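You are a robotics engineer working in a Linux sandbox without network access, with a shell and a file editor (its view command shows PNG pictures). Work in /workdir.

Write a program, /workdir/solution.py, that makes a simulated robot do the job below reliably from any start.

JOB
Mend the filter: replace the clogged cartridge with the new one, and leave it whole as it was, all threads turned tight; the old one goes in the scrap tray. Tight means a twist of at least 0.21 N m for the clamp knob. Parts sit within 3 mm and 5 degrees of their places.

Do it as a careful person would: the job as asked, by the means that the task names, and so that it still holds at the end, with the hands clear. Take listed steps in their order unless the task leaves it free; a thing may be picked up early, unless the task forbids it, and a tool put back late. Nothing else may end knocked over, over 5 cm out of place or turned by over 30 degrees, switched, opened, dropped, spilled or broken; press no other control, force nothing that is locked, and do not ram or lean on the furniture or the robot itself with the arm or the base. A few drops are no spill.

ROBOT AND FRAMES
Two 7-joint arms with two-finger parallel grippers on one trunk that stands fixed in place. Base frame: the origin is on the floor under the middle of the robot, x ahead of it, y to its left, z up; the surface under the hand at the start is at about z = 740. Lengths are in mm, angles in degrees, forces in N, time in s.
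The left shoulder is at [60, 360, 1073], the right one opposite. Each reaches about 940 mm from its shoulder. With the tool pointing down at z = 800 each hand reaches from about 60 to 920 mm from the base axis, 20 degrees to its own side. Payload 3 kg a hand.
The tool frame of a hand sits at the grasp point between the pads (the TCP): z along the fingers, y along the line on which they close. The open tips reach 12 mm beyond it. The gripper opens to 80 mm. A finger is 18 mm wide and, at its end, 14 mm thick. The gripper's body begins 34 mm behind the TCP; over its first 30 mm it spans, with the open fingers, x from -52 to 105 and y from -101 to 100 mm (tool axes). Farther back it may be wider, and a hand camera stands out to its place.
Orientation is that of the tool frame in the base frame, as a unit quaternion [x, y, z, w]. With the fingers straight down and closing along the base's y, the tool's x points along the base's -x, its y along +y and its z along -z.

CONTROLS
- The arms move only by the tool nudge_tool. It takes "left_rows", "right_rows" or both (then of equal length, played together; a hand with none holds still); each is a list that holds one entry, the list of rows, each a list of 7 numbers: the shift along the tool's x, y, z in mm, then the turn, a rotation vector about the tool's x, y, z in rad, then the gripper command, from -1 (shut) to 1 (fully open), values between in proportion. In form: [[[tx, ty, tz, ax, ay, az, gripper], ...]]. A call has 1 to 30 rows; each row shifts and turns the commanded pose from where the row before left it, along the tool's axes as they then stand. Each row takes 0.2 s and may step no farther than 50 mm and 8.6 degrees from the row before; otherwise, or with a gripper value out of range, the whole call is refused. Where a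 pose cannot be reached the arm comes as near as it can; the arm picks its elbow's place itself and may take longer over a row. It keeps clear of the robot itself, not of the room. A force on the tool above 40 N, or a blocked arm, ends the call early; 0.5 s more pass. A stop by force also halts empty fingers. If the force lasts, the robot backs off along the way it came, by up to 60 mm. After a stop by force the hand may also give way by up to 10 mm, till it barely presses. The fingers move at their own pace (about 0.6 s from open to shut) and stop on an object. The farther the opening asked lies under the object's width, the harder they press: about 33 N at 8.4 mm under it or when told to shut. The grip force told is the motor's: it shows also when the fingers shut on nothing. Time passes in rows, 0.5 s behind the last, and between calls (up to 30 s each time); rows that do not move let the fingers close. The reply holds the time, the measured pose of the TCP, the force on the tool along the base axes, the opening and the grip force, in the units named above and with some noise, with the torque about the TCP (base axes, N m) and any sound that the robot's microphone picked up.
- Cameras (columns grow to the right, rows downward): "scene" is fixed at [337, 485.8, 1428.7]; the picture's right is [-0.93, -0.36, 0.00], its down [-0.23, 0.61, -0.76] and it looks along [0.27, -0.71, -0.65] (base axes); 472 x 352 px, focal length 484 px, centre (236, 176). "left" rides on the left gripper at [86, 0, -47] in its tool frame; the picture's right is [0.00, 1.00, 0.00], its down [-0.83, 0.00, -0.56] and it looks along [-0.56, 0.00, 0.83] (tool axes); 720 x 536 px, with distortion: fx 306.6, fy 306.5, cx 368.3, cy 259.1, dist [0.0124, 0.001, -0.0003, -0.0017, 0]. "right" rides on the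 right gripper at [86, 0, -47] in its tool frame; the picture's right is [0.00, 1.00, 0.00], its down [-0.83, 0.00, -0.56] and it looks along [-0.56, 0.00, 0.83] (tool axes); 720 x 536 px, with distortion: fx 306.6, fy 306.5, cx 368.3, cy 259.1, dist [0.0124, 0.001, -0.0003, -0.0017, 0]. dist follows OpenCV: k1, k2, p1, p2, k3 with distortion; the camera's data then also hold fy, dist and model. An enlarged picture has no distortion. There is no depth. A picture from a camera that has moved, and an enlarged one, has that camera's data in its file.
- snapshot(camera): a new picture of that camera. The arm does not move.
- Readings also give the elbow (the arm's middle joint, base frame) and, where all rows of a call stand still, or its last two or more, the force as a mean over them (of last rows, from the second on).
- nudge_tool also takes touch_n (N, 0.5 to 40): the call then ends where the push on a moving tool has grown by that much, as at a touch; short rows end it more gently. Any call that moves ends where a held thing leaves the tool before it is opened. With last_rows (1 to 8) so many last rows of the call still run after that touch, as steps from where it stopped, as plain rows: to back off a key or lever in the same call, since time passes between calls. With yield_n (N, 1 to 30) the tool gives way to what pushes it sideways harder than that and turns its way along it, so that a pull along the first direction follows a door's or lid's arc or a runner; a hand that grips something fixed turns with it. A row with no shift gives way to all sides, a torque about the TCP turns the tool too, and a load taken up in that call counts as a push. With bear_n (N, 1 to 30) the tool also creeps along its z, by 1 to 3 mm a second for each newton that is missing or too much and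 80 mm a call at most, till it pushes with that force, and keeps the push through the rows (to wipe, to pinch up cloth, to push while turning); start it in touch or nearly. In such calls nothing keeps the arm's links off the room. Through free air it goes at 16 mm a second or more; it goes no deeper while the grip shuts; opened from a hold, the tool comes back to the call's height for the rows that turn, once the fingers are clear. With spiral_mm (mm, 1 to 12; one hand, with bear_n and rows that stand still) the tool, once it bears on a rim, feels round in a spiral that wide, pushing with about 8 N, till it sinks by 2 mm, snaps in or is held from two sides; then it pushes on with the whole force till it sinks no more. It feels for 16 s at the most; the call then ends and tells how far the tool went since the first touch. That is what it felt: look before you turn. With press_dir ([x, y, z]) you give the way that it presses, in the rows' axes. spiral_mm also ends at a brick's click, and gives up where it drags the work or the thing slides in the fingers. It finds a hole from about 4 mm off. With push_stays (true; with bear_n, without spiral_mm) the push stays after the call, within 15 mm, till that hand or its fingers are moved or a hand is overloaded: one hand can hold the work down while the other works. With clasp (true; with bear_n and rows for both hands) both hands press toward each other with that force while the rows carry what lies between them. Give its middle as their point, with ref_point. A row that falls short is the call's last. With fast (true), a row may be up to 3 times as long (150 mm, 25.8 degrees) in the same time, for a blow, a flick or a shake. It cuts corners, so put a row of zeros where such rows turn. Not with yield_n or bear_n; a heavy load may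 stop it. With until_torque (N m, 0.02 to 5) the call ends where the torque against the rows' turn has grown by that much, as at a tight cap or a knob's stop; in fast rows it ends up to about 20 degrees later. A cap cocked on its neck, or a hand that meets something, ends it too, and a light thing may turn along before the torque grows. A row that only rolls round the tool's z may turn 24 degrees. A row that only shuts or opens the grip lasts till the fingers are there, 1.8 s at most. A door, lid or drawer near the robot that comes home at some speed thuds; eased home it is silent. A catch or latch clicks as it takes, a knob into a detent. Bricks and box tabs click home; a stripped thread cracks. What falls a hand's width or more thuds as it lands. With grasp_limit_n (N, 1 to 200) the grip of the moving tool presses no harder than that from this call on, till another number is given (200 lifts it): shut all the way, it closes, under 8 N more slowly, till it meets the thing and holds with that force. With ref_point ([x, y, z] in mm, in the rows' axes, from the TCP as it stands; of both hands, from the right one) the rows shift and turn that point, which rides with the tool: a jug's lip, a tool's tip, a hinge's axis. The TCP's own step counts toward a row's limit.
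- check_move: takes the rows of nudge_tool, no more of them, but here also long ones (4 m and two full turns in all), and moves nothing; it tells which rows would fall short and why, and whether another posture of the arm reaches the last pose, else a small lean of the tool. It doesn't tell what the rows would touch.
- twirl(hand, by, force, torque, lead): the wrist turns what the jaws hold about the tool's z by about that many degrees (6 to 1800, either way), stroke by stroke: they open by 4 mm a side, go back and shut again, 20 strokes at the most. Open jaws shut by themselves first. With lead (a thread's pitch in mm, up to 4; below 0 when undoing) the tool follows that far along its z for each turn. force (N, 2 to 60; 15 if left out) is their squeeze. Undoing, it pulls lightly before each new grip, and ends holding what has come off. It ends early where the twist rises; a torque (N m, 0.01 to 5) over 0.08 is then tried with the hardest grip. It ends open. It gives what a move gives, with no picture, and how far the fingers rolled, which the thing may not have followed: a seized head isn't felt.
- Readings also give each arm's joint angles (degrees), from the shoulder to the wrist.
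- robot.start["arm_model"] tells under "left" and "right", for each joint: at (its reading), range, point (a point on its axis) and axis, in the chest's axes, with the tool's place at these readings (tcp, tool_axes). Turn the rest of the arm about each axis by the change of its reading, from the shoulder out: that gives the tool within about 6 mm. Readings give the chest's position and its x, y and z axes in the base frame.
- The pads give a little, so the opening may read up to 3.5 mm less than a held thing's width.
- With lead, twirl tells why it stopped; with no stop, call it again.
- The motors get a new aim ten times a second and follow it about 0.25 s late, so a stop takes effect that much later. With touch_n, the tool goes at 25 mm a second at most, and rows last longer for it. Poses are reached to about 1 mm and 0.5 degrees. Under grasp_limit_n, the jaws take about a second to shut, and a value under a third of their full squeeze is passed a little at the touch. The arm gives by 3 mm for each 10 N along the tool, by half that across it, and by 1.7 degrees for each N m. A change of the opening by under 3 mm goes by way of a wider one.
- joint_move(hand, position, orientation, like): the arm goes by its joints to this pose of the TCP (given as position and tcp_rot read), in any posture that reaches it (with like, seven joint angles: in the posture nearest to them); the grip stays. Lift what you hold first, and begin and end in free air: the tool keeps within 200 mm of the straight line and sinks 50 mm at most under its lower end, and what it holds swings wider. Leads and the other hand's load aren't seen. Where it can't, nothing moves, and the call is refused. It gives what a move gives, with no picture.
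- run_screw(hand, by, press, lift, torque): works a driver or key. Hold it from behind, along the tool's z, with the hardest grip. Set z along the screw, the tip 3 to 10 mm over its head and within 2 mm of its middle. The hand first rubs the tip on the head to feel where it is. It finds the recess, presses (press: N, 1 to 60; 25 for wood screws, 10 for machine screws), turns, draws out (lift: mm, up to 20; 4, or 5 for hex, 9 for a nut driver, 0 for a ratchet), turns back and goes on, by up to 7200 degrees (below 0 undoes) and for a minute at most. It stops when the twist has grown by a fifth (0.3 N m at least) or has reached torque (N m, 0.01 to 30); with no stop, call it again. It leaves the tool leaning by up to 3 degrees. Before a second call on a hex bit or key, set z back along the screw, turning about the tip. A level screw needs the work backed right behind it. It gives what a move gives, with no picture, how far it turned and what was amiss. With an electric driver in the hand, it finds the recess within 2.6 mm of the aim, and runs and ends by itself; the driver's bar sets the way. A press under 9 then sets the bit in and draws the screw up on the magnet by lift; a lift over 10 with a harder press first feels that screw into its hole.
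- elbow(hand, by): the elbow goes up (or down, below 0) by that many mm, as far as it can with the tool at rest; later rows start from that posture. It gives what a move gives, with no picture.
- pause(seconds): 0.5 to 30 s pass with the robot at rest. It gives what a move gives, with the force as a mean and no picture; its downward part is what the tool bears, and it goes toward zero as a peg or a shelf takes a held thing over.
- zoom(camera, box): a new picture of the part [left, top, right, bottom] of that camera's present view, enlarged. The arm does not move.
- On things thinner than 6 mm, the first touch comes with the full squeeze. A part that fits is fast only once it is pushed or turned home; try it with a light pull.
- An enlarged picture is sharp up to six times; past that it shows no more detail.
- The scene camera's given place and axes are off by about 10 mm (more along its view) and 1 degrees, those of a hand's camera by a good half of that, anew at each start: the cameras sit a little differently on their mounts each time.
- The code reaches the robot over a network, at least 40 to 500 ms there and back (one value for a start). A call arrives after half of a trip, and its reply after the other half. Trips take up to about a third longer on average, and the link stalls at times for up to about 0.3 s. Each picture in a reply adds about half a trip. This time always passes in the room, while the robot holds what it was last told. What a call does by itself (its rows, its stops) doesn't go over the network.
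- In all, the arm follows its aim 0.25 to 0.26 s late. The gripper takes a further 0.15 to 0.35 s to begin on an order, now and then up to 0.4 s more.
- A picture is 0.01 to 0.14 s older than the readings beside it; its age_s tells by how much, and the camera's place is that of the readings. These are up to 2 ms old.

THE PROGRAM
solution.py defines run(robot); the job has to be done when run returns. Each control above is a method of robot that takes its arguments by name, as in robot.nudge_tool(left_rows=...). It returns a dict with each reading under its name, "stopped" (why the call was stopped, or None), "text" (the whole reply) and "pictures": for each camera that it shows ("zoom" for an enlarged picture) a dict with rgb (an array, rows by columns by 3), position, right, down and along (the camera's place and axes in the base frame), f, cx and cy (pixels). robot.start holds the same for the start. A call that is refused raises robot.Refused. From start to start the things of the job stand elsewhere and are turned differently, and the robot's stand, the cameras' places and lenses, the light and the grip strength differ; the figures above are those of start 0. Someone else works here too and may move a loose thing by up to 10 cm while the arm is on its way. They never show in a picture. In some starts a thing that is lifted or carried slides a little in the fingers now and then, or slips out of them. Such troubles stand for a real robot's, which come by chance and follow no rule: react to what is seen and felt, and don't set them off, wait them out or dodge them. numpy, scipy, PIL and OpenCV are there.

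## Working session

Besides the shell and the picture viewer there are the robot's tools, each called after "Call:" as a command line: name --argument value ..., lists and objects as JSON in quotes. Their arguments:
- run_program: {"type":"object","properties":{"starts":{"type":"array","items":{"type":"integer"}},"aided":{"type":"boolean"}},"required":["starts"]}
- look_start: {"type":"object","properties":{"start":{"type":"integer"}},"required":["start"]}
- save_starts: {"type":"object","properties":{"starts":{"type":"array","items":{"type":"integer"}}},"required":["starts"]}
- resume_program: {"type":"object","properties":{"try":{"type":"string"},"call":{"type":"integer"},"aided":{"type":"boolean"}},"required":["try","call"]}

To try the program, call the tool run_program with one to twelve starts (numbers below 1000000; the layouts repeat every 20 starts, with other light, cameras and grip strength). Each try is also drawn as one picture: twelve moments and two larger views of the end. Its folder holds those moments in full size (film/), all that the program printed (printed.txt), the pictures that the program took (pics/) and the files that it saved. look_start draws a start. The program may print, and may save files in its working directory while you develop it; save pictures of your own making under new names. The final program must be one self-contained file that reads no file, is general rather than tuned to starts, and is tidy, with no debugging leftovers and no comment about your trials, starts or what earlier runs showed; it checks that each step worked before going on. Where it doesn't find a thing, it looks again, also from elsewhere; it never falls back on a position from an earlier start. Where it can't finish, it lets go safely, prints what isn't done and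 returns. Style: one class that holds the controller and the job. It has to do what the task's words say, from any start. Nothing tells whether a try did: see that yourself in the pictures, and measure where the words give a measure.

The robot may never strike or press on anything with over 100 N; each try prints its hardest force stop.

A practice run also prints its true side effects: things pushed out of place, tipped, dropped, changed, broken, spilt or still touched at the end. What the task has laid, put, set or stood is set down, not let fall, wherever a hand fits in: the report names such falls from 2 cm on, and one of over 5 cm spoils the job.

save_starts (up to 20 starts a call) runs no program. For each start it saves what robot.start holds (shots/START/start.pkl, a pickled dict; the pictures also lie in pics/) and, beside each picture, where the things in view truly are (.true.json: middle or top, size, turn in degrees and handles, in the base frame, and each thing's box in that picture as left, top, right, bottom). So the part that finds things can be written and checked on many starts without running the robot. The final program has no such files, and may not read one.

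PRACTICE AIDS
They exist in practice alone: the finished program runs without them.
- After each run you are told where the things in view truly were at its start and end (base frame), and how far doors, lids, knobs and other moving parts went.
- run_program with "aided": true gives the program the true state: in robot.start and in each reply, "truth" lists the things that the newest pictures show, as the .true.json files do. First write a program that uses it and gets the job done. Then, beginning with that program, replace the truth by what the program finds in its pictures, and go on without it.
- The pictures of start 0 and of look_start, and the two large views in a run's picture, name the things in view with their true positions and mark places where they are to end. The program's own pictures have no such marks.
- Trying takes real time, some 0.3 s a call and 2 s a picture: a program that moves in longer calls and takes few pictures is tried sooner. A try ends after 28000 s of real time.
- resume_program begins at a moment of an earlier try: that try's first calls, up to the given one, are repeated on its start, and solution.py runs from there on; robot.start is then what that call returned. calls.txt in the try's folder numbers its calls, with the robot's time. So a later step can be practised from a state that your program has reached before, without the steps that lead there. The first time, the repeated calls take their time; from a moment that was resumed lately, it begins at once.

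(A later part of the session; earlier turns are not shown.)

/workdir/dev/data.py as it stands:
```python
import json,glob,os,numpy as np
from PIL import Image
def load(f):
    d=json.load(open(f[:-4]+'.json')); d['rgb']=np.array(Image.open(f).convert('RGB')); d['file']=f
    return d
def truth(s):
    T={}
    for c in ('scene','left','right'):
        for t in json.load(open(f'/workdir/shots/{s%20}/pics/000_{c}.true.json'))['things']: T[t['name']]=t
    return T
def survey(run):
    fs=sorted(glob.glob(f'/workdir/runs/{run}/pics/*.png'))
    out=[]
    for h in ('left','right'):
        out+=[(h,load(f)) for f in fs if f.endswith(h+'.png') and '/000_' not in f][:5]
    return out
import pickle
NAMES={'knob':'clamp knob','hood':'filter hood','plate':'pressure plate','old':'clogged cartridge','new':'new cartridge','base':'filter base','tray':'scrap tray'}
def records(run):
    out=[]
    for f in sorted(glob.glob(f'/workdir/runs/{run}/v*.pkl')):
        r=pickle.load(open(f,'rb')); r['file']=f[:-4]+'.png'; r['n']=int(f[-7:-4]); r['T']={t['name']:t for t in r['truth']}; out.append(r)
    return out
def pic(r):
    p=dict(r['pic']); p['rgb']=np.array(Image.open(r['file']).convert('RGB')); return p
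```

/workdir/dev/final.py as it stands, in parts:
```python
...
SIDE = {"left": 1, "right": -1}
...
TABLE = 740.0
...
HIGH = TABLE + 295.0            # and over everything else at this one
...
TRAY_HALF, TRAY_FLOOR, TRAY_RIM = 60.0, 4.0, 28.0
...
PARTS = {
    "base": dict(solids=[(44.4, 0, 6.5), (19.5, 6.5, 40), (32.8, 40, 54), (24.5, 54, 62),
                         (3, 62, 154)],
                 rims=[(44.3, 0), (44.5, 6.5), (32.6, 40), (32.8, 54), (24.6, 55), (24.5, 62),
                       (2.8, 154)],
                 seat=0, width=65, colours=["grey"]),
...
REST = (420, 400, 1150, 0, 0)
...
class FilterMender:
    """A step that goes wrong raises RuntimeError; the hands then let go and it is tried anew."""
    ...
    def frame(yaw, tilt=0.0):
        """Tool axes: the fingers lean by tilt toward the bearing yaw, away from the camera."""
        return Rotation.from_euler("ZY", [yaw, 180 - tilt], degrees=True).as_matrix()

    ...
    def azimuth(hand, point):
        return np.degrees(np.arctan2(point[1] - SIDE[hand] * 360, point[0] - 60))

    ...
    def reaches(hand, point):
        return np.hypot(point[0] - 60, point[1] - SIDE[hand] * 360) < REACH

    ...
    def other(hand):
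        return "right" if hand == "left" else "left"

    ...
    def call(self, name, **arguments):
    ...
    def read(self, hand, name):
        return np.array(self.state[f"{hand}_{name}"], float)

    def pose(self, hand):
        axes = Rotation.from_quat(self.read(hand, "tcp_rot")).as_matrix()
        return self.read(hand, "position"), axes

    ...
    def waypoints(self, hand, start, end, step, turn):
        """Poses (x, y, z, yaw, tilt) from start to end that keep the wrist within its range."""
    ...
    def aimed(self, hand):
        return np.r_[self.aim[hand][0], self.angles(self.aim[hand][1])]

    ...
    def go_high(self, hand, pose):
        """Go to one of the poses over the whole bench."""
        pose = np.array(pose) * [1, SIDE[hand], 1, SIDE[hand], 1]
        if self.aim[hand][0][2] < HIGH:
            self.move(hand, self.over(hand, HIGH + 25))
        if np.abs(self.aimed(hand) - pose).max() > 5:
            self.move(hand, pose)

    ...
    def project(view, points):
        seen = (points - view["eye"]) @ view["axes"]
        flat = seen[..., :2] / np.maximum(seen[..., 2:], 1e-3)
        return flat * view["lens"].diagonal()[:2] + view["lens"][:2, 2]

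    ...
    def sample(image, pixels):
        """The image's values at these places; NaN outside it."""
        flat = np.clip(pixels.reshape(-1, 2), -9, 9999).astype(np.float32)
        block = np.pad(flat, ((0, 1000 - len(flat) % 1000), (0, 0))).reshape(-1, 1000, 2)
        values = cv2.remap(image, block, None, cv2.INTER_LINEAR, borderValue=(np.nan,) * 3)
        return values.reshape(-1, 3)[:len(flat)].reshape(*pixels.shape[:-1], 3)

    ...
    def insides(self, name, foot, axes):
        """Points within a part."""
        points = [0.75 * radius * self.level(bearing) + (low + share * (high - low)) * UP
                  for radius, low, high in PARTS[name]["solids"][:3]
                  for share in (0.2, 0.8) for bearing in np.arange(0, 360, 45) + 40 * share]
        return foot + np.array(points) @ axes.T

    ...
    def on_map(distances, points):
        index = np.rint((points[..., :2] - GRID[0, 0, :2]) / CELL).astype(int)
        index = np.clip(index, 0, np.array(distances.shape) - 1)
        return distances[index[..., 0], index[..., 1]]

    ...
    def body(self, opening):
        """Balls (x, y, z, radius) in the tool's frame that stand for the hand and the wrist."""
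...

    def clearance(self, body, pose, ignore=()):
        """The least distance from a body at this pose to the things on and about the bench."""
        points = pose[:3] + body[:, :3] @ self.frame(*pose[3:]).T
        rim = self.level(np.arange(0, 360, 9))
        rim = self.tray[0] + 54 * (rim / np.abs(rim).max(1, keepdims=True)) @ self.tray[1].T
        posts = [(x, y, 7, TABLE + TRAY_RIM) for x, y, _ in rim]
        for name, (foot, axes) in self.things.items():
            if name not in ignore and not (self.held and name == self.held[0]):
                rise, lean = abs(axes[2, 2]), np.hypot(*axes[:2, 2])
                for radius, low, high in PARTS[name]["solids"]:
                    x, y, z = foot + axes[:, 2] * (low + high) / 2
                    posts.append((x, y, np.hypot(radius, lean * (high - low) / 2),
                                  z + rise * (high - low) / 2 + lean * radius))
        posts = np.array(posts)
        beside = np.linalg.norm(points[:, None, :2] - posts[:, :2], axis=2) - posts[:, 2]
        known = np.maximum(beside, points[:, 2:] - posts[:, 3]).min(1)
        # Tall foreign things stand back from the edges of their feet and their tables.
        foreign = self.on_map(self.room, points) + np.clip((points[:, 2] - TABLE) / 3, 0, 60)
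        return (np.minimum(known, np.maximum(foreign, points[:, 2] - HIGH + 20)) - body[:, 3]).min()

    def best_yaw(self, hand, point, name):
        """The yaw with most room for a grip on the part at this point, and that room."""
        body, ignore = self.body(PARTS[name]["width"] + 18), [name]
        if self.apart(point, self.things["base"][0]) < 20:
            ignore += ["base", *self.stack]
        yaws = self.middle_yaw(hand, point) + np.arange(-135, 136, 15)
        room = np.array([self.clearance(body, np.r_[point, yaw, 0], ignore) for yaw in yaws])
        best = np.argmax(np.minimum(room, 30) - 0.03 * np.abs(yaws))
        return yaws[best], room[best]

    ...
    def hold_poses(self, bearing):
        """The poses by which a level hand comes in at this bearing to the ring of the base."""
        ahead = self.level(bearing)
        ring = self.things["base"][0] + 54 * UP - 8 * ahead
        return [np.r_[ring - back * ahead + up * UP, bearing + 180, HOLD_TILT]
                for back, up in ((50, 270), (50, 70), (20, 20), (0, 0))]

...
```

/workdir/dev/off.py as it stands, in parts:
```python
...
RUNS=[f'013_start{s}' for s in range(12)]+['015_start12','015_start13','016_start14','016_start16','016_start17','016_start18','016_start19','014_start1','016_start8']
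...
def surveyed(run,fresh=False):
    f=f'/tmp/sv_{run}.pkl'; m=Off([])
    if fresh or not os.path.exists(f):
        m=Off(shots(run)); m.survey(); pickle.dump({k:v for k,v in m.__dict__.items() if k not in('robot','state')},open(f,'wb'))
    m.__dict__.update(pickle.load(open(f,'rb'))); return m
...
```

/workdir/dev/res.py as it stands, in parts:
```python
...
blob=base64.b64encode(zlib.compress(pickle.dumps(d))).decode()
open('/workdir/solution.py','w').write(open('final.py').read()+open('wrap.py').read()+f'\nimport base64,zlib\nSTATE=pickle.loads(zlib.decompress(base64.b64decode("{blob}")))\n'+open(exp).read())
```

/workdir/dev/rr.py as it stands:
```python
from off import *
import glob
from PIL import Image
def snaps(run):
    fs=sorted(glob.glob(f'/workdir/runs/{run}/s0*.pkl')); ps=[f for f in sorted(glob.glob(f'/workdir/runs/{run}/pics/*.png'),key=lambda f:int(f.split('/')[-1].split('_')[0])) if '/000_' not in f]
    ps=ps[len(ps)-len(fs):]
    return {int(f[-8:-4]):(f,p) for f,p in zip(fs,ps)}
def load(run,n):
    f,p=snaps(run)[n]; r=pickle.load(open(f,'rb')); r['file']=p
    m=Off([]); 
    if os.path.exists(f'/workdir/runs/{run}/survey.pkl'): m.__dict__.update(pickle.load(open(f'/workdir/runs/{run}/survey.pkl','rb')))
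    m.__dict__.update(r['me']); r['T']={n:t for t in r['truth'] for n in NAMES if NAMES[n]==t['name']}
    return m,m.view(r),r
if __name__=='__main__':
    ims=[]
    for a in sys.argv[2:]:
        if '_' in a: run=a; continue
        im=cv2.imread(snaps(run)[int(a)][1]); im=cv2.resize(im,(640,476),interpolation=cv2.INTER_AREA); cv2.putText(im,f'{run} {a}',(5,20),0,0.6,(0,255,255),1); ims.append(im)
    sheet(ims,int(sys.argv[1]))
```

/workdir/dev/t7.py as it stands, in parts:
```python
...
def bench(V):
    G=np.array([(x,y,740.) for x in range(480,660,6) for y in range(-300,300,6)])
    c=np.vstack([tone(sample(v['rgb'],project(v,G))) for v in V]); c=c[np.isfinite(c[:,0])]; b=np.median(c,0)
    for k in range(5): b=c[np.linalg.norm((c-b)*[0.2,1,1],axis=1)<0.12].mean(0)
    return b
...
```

```bash
cd /workdir/dev && python3 - <<'E'
s=open('final.py').read()
def rep(a,b,n=1):
    global s
    assert s.count(a)==n,(a,s.count(a))
    s=s.replace(a,b)
def between(a,b,new):
    global s
    i=s.index(a); j=s.index(b,i)
    s=s[:i]+new+s[j:]
between('''    def clearance(self''','''    def best_yaw(''','''    def clearance(self, body, pose, ignore=()):
        """The least distance from a body at this pose to the things on and about the bench."""
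        points = pose[:3] + body[:, :3] @ self.frame(*pose[3:]).T
        square = np.abs((points - self.tray[0]) @ self.tray[1])[:, :2].max(1)
        gaps = [(np.abs(square - TRAY_HALF + 8) - 9, points[:, 2] - TABLE - TRAY_RIM)]
        for name, (foot, axes) in self.things.items():
            if name not in ignore and not (self.held and name == self.held[0]):
                x, y, z = ((points - foot) @ axes).T
                gaps += [(np.hypot(x, y) - radius, np.maximum(low - z, z - high))
                         for radius, low, high in PARTS[name]["solids"]]
        gaps = np.array(gaps)
        known = np.linalg.norm(np.maximum(gaps, 0), axis=1) + np.minimum(gaps.max(1), 0)
        # Tall foreign things stand back from the edges of their feet and their tables.
        foreign = self.on_map(self.room, points) + np.clip((points[:, 2] - TABLE) / 3, 0, 60)
        foreign = np.maximum(foreign, points[:, 2] - HIGH + 20)
        return (np.minimum(known.min(0), foreign) - body[:, 3]).min()

''')
open('final.py','w').write(s)
E
cat > off6.py <<'E'
from off import *
for run in RUNS[:19]+['016_start8']:
    m=surveyed(run); base=m.things['base'][0]; body=np.vstack([m.body(80),[(88,0,-207,68)]])
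    print(run[4:].ljust(8),base[:2].round())
    for hand in SIDE:
        if m.reaches(m.other(hand),base):
            for ig in ([],['new']):
                c=[min(m.clearance(body,p,['base',*m.stack,*ig]) for p in m.hold_poses(m.azimuth(hand,base)-SIDE[hand]*a)[1:]) for a in range(15,106,5)]
                if not ig or max(c0)<8: print('  ',hand[0],'-' if ig else ' ',' '.join(f'{x:3.0f}' for x in np.clip(c,-9,99)))
                c0=c
print('      ',' '.join(f'{x:3.0f}' for x in range(15,106,5)))
E
python3 off6.py; python3 - <<'E'
import sys; sys.path.insert(0,'/workdir/dev')
from rr import *
for n in (147,149,163):
    m,v,r=load('018_start13',n); t=r['T']['old']; P=m.insides('old',np.array([*t['centre'][:2],t['foot_top_z'][0]]),np.eye(3))
    print(n); print((m.sample(v['tone'],m.project(v,P))-m.bench_tone[v['hand']]).T.round(2).tolist())
E
```

```text
start0   [636. -99.]
   l    13  -3  -9  -9  -9  -9  -9  -9  -9  -7  -9  -9  -9  -9  -9  -9  -9  -9  -9
   r    -8  -6  -8  -7  -7  -8  -7  -8  -9  -8  -6  -6  -7  -9  -9  -9  -9  -9  -9
   r -  -8  -6  -8  -7  -7  -8  -7  -8  -9  -8  -6  -6  -7  -9  -9  -9  -9  -9  -9
start1   [557.   2.]
   l    27  23  20  13   7  -1  -8  -9  -9  -9  -9  -4  -9  -9  -9  -9  -9  -9  -9
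   r     8   8   7   4   1  -0  -0   0   0   0   1  -0   0   1   5   8   8   8   8
   r -   8   8   7   4   1  -0  -0   0   0   0   1  -0   0   1   5   8   8   8   8
start2   [584. 179.]
   l    88  71  56  36  26  11   1  -9  -9  -9  -9  -9  -9  -9  -9  -9  -9   6  21
   r    -9  -9  -9  -8  -9  -9  -9  -9  -9  -9  -9  -9  -9  -9  -9  -9  -9  -9  -9
   r -  47  41  34  26  17   5  -2  -2  -9  -9  -9  -9  -9  -9  -9  -9  -9  -9  -9
start3   [609.  14.]
   l    67  62  52  42  37  32  22  17   2  -9  -9  -9  -9  -9  -9  -9  -9  -9  -9
   r    -0  -1  -2  -2  -2  -2  -1   1  -3  -9  -9  -9  -9  -9  -9  -9  -9  -9  -9
   r -  -0  -1  -2  -2  -2  -2  -1   1  -3  -9  -9  -9  -9  -9  -9  -9  -9  -9  -9
start4   [597. -64.]
   l    77  73  68  65  61  58  55  53  51  41  32  23  14   6  -1  -5  -3  -9  -9
   r     5   5   2   1  -0  -1  -1  -1  -2  -2  -2  -5  -6  -9  -9  -9  -9  -9  -9
   r -   5   5   2   1  -0  -1  -1  -1  -2  -2  -2  -2  -1   1   5   6   5   5   5
start5   [ 484. -109.]
   l    58  62  60  52  43  34  25  17  10   5   3  -3  -9  -9  -9  -9  -9  -9  -9
   r    -5  -7  -9  -8  -7  -8  -9  -8  -9  -9  -9  -8  -9  -9  -8  -8  -9  -9  -9
   r -  -5  -7  -9  -8  -7  -8  -9  -8  -9  -9  -9  -8  -9  -9  -8  -8  -9  -6  -7
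start6   [606.  55.]
   l    46  44  43  35  26  17   8  -1  -9  -9  -9  -9  -9  -9  -9  -9  -9  -9  -9
   r     9  10   8   3   1  -0   0   1   1   1   0  -0   1   2   6   1  -8  -9  -9
start7   [543.  63.]
   l    -9  -9  -9   1   3   9  23  23  14   5  -3  -8  -7  -9  -9  -9  -9  -9  -9
   r     2   1  -0  -0   1   1   1   1  -0   1   3   7  -1  -7  -8  -9  -9  -9  -9
   r -   2   1  -0  -0   1   1   1   1  -0   1   3   9  10  10  10  10  10  -9  -9
start8   [611. 287.]
   r    -9  -9  -9  -9  -1  16  34  42  33  23   9   6  -9  -9  -9  -9  -9  -9  -9
start9   [623. -97.]
   l     8   1  -2  -2   7   2  -3  -9  -9  -9  -9  -9  -9  -9  -9  -9  -9  -9  -9
   r    -3  -2  -2  -2  -2  -2  -2  -0  -2  -6  -8  -9  -9  -9  -9  -9  -9  -9  -9
   r -  -3  -2  -2  -2  -2  -2  -2  -0  -2  -6  -8  -9  -9  -9  -9  -9  -9  -9  -9
start10  [554.  56.]
   l    -2  -2  -9  -9  -9  -9  -9  -9  -9  -9  -2  -5  -9  -9  -9  -9  -9  -9  -9
   l -  77  67  57  53  46  42  35  31  21   7   5  -5  -9  -9  -9  -9  -9  -9  -9
   r     4   1  -0  -0  -0  -0  -0  -0  -0   2   9  13  14   3  -6  -9  -9  -9  -9
start11  [626.  21.]
   l    -9  -9  -9  -9  -9  -9  -9  -9  -9  -9  -9  -9  -9  -9  -9  -9  -9  -9  -9
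   l -  75  78  81  85  79  72  62  54  48  42  40  31  23  16   6  -3  -9  -9  -9
   r     0  -1  -2  -2  -2  -2  -2  -2  -2  -1  -1  -8  -9  -9  -9  -9  -9  -9  -9
   r -   0  -1  -2  -2  -2  -2  -2  -2  -2  -1  -1  -8  -9  -9  -9  -9  -9  -9  -9
start12  [538.  73.]
   l    43  42  33  24  15   6  -4  -9  -9  -7  -9  -9  -9  -9  -9  -9  -9  -9  -9
   r    -1  -2  -2  -2  -2  -2  -2  -2  -2  -2  -2  -0   4   3   3   0  -9  -9  -9
   r -  -1  -2  -2  -2  -2  -2  -2  -2  -2  -2  -2  -0   4   3   3   3  -9  -9  -9
start13  [553. -66.]
   l     1  -9  -8  -4  -2  -2  -9  -9  -9  -9  -9  -9  -9  -9  -9  -9  -9  -9  -9
   l -  48  42  37  27  22  17   5   0  -9  -9  -9  -9  -9  -9  -9  -9  -9  -9  -9
   r    -8  -7  -8  -9  -8  -8  -8  -9  -9  -9  -9  -9  -9  -9  -9  -9  -9  -9  -9
   r -  -8  -7  -8  -9  -8  -8  -8  -9  -9  -9  -9  -9  -9  -9  -9  -9  -9  -9  -9
start14  [621.  43.]
   l    -9  -9  -9  -9  -9  -9  -9  -9  -9  -9  -9  -9  -9  -9  -9  -9  -9  -9  -9
   l -  47  52  42  37  27  22  17   7  -3  -5  -9  -9  -9  -9  -9  -9  -9  -9  -9
   r    -2  -1  -3  -2  -3  -6  -8  -7  -5  -9  -9  -9  -9  -9  -9  -9  -9  -9  -9
   r -  -2  -1  -3  -2  -3  -6  -8  -7  -5  -9  -9  -9  -9  -9  -9  -9  -9  -9  -9
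start16  [544. 151.]
   l     1  -9  -9  -9  -9  -9  -9  -9  -9  -9  -9  -9  -9  -9  -9  -9  -9  -9  -9
   l -   1  -9  -9  -9  -9  -9  -9  -9  -9  -9  -9  -9  -9  -9  -9  -9  -9  -9  -9
   r     4   3   4   5   6   1  -0  -0  -0  -0  -2  -2  -2  -1  -0  -9  -9  -9  -9
   r -   4   3   4   5   6   1  -0  -0  -0  -0  -2  -2  -2  -1  -0  -9  -9  -9  -9
start17  [642. 131.]
   l    -9  -9  -9  -9  -9  -9  -9  -9  -9  -9  -9  -9  -9  -9  -9  -9  -9  -9  -9
   l -  59  53  43  32  27  17   7   1  -3  -9  -9  -9  -9  -9  -9  -9  -9  -9  -9
   r    -0  -0  -0   0  -3  -8  -9  -9  -9  -9  -9  -9  -9  -9  -9  -9  -9  -9  -9
   r -  -0  -0  -0   0  -3  -8  -9  -9  -9  -9  -9  -9  -9  -9  -9  -9  -9  -9  -9
start18  [616. -92.]
   l    52  45  37  27  17   6  -2  -2   2   6  -8  -9  -9  -9  -9  -9  -9  -9  -9
   r     1  -0  -0   0   1   1   1  -0   0   5  14   3  -7  -9  -9  -9  -9  -9  -9
start19  [540.  46.]
   l    26  11  -9  -9  -9  -9  -9  -9  -9  -9  -9  -9  -9  -9  -9  -9  -9  -9  -9
   r     3   3   2  -4  -9  -5  -7  -7  -8  -9  -6  -8  -8  -9  -6  -3  -9  -9  -9
   r -   3   3   2  -4  -9  -5  -7  -7  -8  -9  -6  -8  -8  -9  -6  -3  -9  -9  -9
start8   [611. 287.]
   r    -9  -9  -9  -9  -1  16  33  42  33  23   9   6  -9  -9  -9  -9  -9  -9  -9
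        15  20  25  30  35  40  45  50  55  60  65  70  75  80  85  90  95 100 105
147
[[-1.5399999618530273, -1.309999942779541, -1.149999976158142, -1.1399999856948853, -1.2999999523162842, -1.590000033378601, -1.6100000143051147, -1.6299999952316284, -0.949999988079071, -1.059999942779541, -1.2999999523162842, -1.5700000524520874, -1.75, -1.2599999904632568, -0.9599999785423279, -0.949999988079071], [-1.2100000381469727, -1.25, -1.2899999618530273, -1.2999999523162842, -1.2000000476837158, -1.1100000143051147, -1.0099999904632568, -0.9399999976158142, -0.33000001311302185, -0.25999999046325684, -0.27000001072883606, -1.1699999570846558, -0.8500000238418579, -0.2800000011920929, -0.23999999463558197, -0.33000001311302185], [0.019999999552965164, 0.05999999865889549, 0.07999999821186066, 0.11999999731779099, 0.03999999910593033, 0.019999999552965164, -0.009999999776482582, -0.05000000074505806, 0.019999999552965164, -0.029999999329447746, -0.029999999329447746, 0.019999999552965164, -0.05999999865889549, -0.019999999552965164, -0.0, 0.019999999552965164]]
149
[[-1.159999966621399, -1.100000023841858, -1.0099999904632568, -1.1399999856948853, -1.159999966621399, -1.1100000143051147, -1.3700000047683716, -1.059999942779541, -0.8700000047683716, -0.9100000262260437, -1.0199999809265137, -1.1100000143051147, -1.3300000429153442, -1.2400000095367432, -0.8999999761581421, -0.8299999833106995], [-1.5199999809265137, -1.4800000190734863, -1.4500000476837158, -1.3200000524520874, -1.350000023841858, -1.2799999713897705, -1.2599999904632568, -1.4500000476837158, -0.3400000035762787, -0.2199999988079071, -0.6700000166893005, -1.4600000381469727, -1.4600000381469727, -0.17000000178813934, -0.23000000417232513, -0.33000001311302185], [0.15000000596046448, 0.17000000178813934, 0.14000000059604645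, 0.07999999821186066, 0.07999999821186066, 0.09000000357627869, 0.05999999865889549, 0.15000000596046448, -0.0, -0.029999999329447746, -0.019999999552965164, 0.14000000059604645, 0.11999999731779099, -0.019999999552965164, -0.009999999776482582, -0.029999999329447746]]
163
[[-0.5600000023841858, -0.5600000023841858, -0.8199999928474426, -0.8700000047683716, -1.059999942779541, -1.0399999618530273, -0.9800000190734863, -0.8700000047683716, -0.9100000262260437, -1.1799999475479126, -0.8199999928474426, -0.8199999928474426, -0.8700000047683716, -0.8700000047683716, -0.949999988079071, -1.25], [-0.0, 0.009999999776482582, -0.20999999344348907, -0.5899999737739563, -0.7400000095367432, -0.5899999737739563, -0.5199999809265137, -0.27000001072883606, -0.15000000596046448, -0.23000000417232513, -0.25, -0.2199999988079071, -0.20000000298023224, -0.25999999046325684, -0.23999999463558197, -0.20999999344348907], [0.009999999776482582, 0.009999999776482582, -0.019999999552965164, -0.05999999865889549, -0.03999999910593033, -0.07999999821186066, -0.05999999865889549, -0.009999999776482582, -0.009999999776482582, -0.029999999329447746, -0.029999999329447746, -0.029999999329447746, -0.03999999910593033, -0.019999999552965164, -0.019999999552965164, 0.0]]
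```

```bash
cd /workdir/dev && cat > exp2.py <<'E'
def run(robot):
    m=FilterMender(robot); hand='left'
    m.go_high('right',REST); m.go_high('left',REST)
    for x,y in ((480,250),(620,200),(560,50),(680,50),(520,-100)):
        p=np.array([x,y,765.]); az=m.azimuth(hand,p)
        for tilt in(-50,32):
            out=''
            for d in range(-210,121,30):
                poses=[m.aimed(hand)]
                for pose in ([x,y,960,az+d,0],[x,y,960,az+d,tilt],[x,y,760,az+d,tilt]):
                    poses+=list(m.waypoints(hand,poses[-1],pose,100,20))
                rows=[[*map(float,row[:6]),1.0] for row in m.rows(hand,poses[1:])]
                t=m.call('check_move',left_rows=[rows])['text']
                out+='  ok ' if 'short' not in t else '  st ' if 'stretched' in t else '  j'+t.split('joint ')[1][0]+' ' if 'joint ' in t else '  ?? '
            print(x,y,tilt,out)
    print(list(range(-210,121,30)))
E
cat final.py exp2.py > ../solution.py
```

```text
(no output)
```

Call:
run_program --starts '[0]' --aided true

```text
start 0: the program ran to its end; ended at 72 s after 122 calls; force stops 0; side effects: none; picture: runs/020_start0/film.png
truly, at the start (base frame, mm): filter base middle [636.0, -99.0, 817.0], turned -97.0 degrees; new cartridge middle [590.0, 101.0, 770.0], turned 17.0 degrees; filter hood middle [636.0, -99.0, 839.0], turned -97.0 degrees; clamp knob middle [636.0, -99.0, 897.0], turned -97.0 degrees; scrap top [565.0, -255.0, 744.0], turned -90.0 degrees; dropping funnel middle [552.0, -500.0, 846.0], turned -90.0 degrees; scrap tray middle [565.0, -255.0, 754.0], turned -90.0 degrees; yellow thermometer middle [630.0, -500.0, 861.0], turned -90.0 degrees; bulb condenser middle [716.0, -500.0, 850.0], turned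 -90.0 degrees; glassware holder middle [630.0, -500.0, 782.0], turned -90.0 degrees; leaflet middle [840.0, -16.0, 873.0], turned -88.0 degrees
truly, at the end (base frame, mm): filter base middle [636.0, -99.0, 817.0], turned -97.0 degrees; new cartridge middle [590.0, 101.0, 770.0], turned 17.0 degrees; filter hood middle [636.0, -99.0, 839.0], turned -97.0 degrees; clamp knob middle [636.0, -99.0, 897.0], turned -97.0 degrees; scrap top [565.0, -255.0, 744.0], turned -90.0 degrees; dropping funnel middle [552.0, -500.0, 846.0], turned -90.0 degrees; yellow thermometer middle [630.0, -500.0, 861.0], turned -90.0 degrees; bulb condenser middle [716.0, -500.0, 850.0], turned -90.0 degrees; hose plug middle [445.0, 545.0, 747.0], turned -180.0 degrees
480 250 -50   ok   j5   ok   ok   ok   ok   ok   ok   ok   ok   ok   ok 
480 250 32   ok   ok   ok   ok   ok   ok   ok   ok   ok   ok   ok   ok 
620 200 -50   ok   ok   ok   ok   ok   ok   ok   ok   ok   ok   ok   ok 
620 200 32   ok   ok   ok   ok   ok   ok   ok   ok   ok   ok   ok   ok 
560 50 -50   ok   ok   ok   ok   ok   ok   ok   ok   ok   ok   ok   ok 
560 50 32   ok   ok   ok   ok   ok   ok   ok   ok   ok   ok   ok   ok 
680 50 -50   ok   ok   ok   ok   ok   ok   st   st   st   st   ok   ok 
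680 50 32   ok   st   ok   ok   ok   ok   ok   ok   ok   ok   ok   ok 
520 -100 -50   ok   ok   ok   ok   ok   ok   st   st   st   ok   ok   ok 
520 -100 32   ok   ok   ok   ok   ok   ok   ok   ok   ok   ok   ok   ok 
[-210, -180, -150, -120, -90, -60, -30, 0, 30, 60, 90, 120]
```

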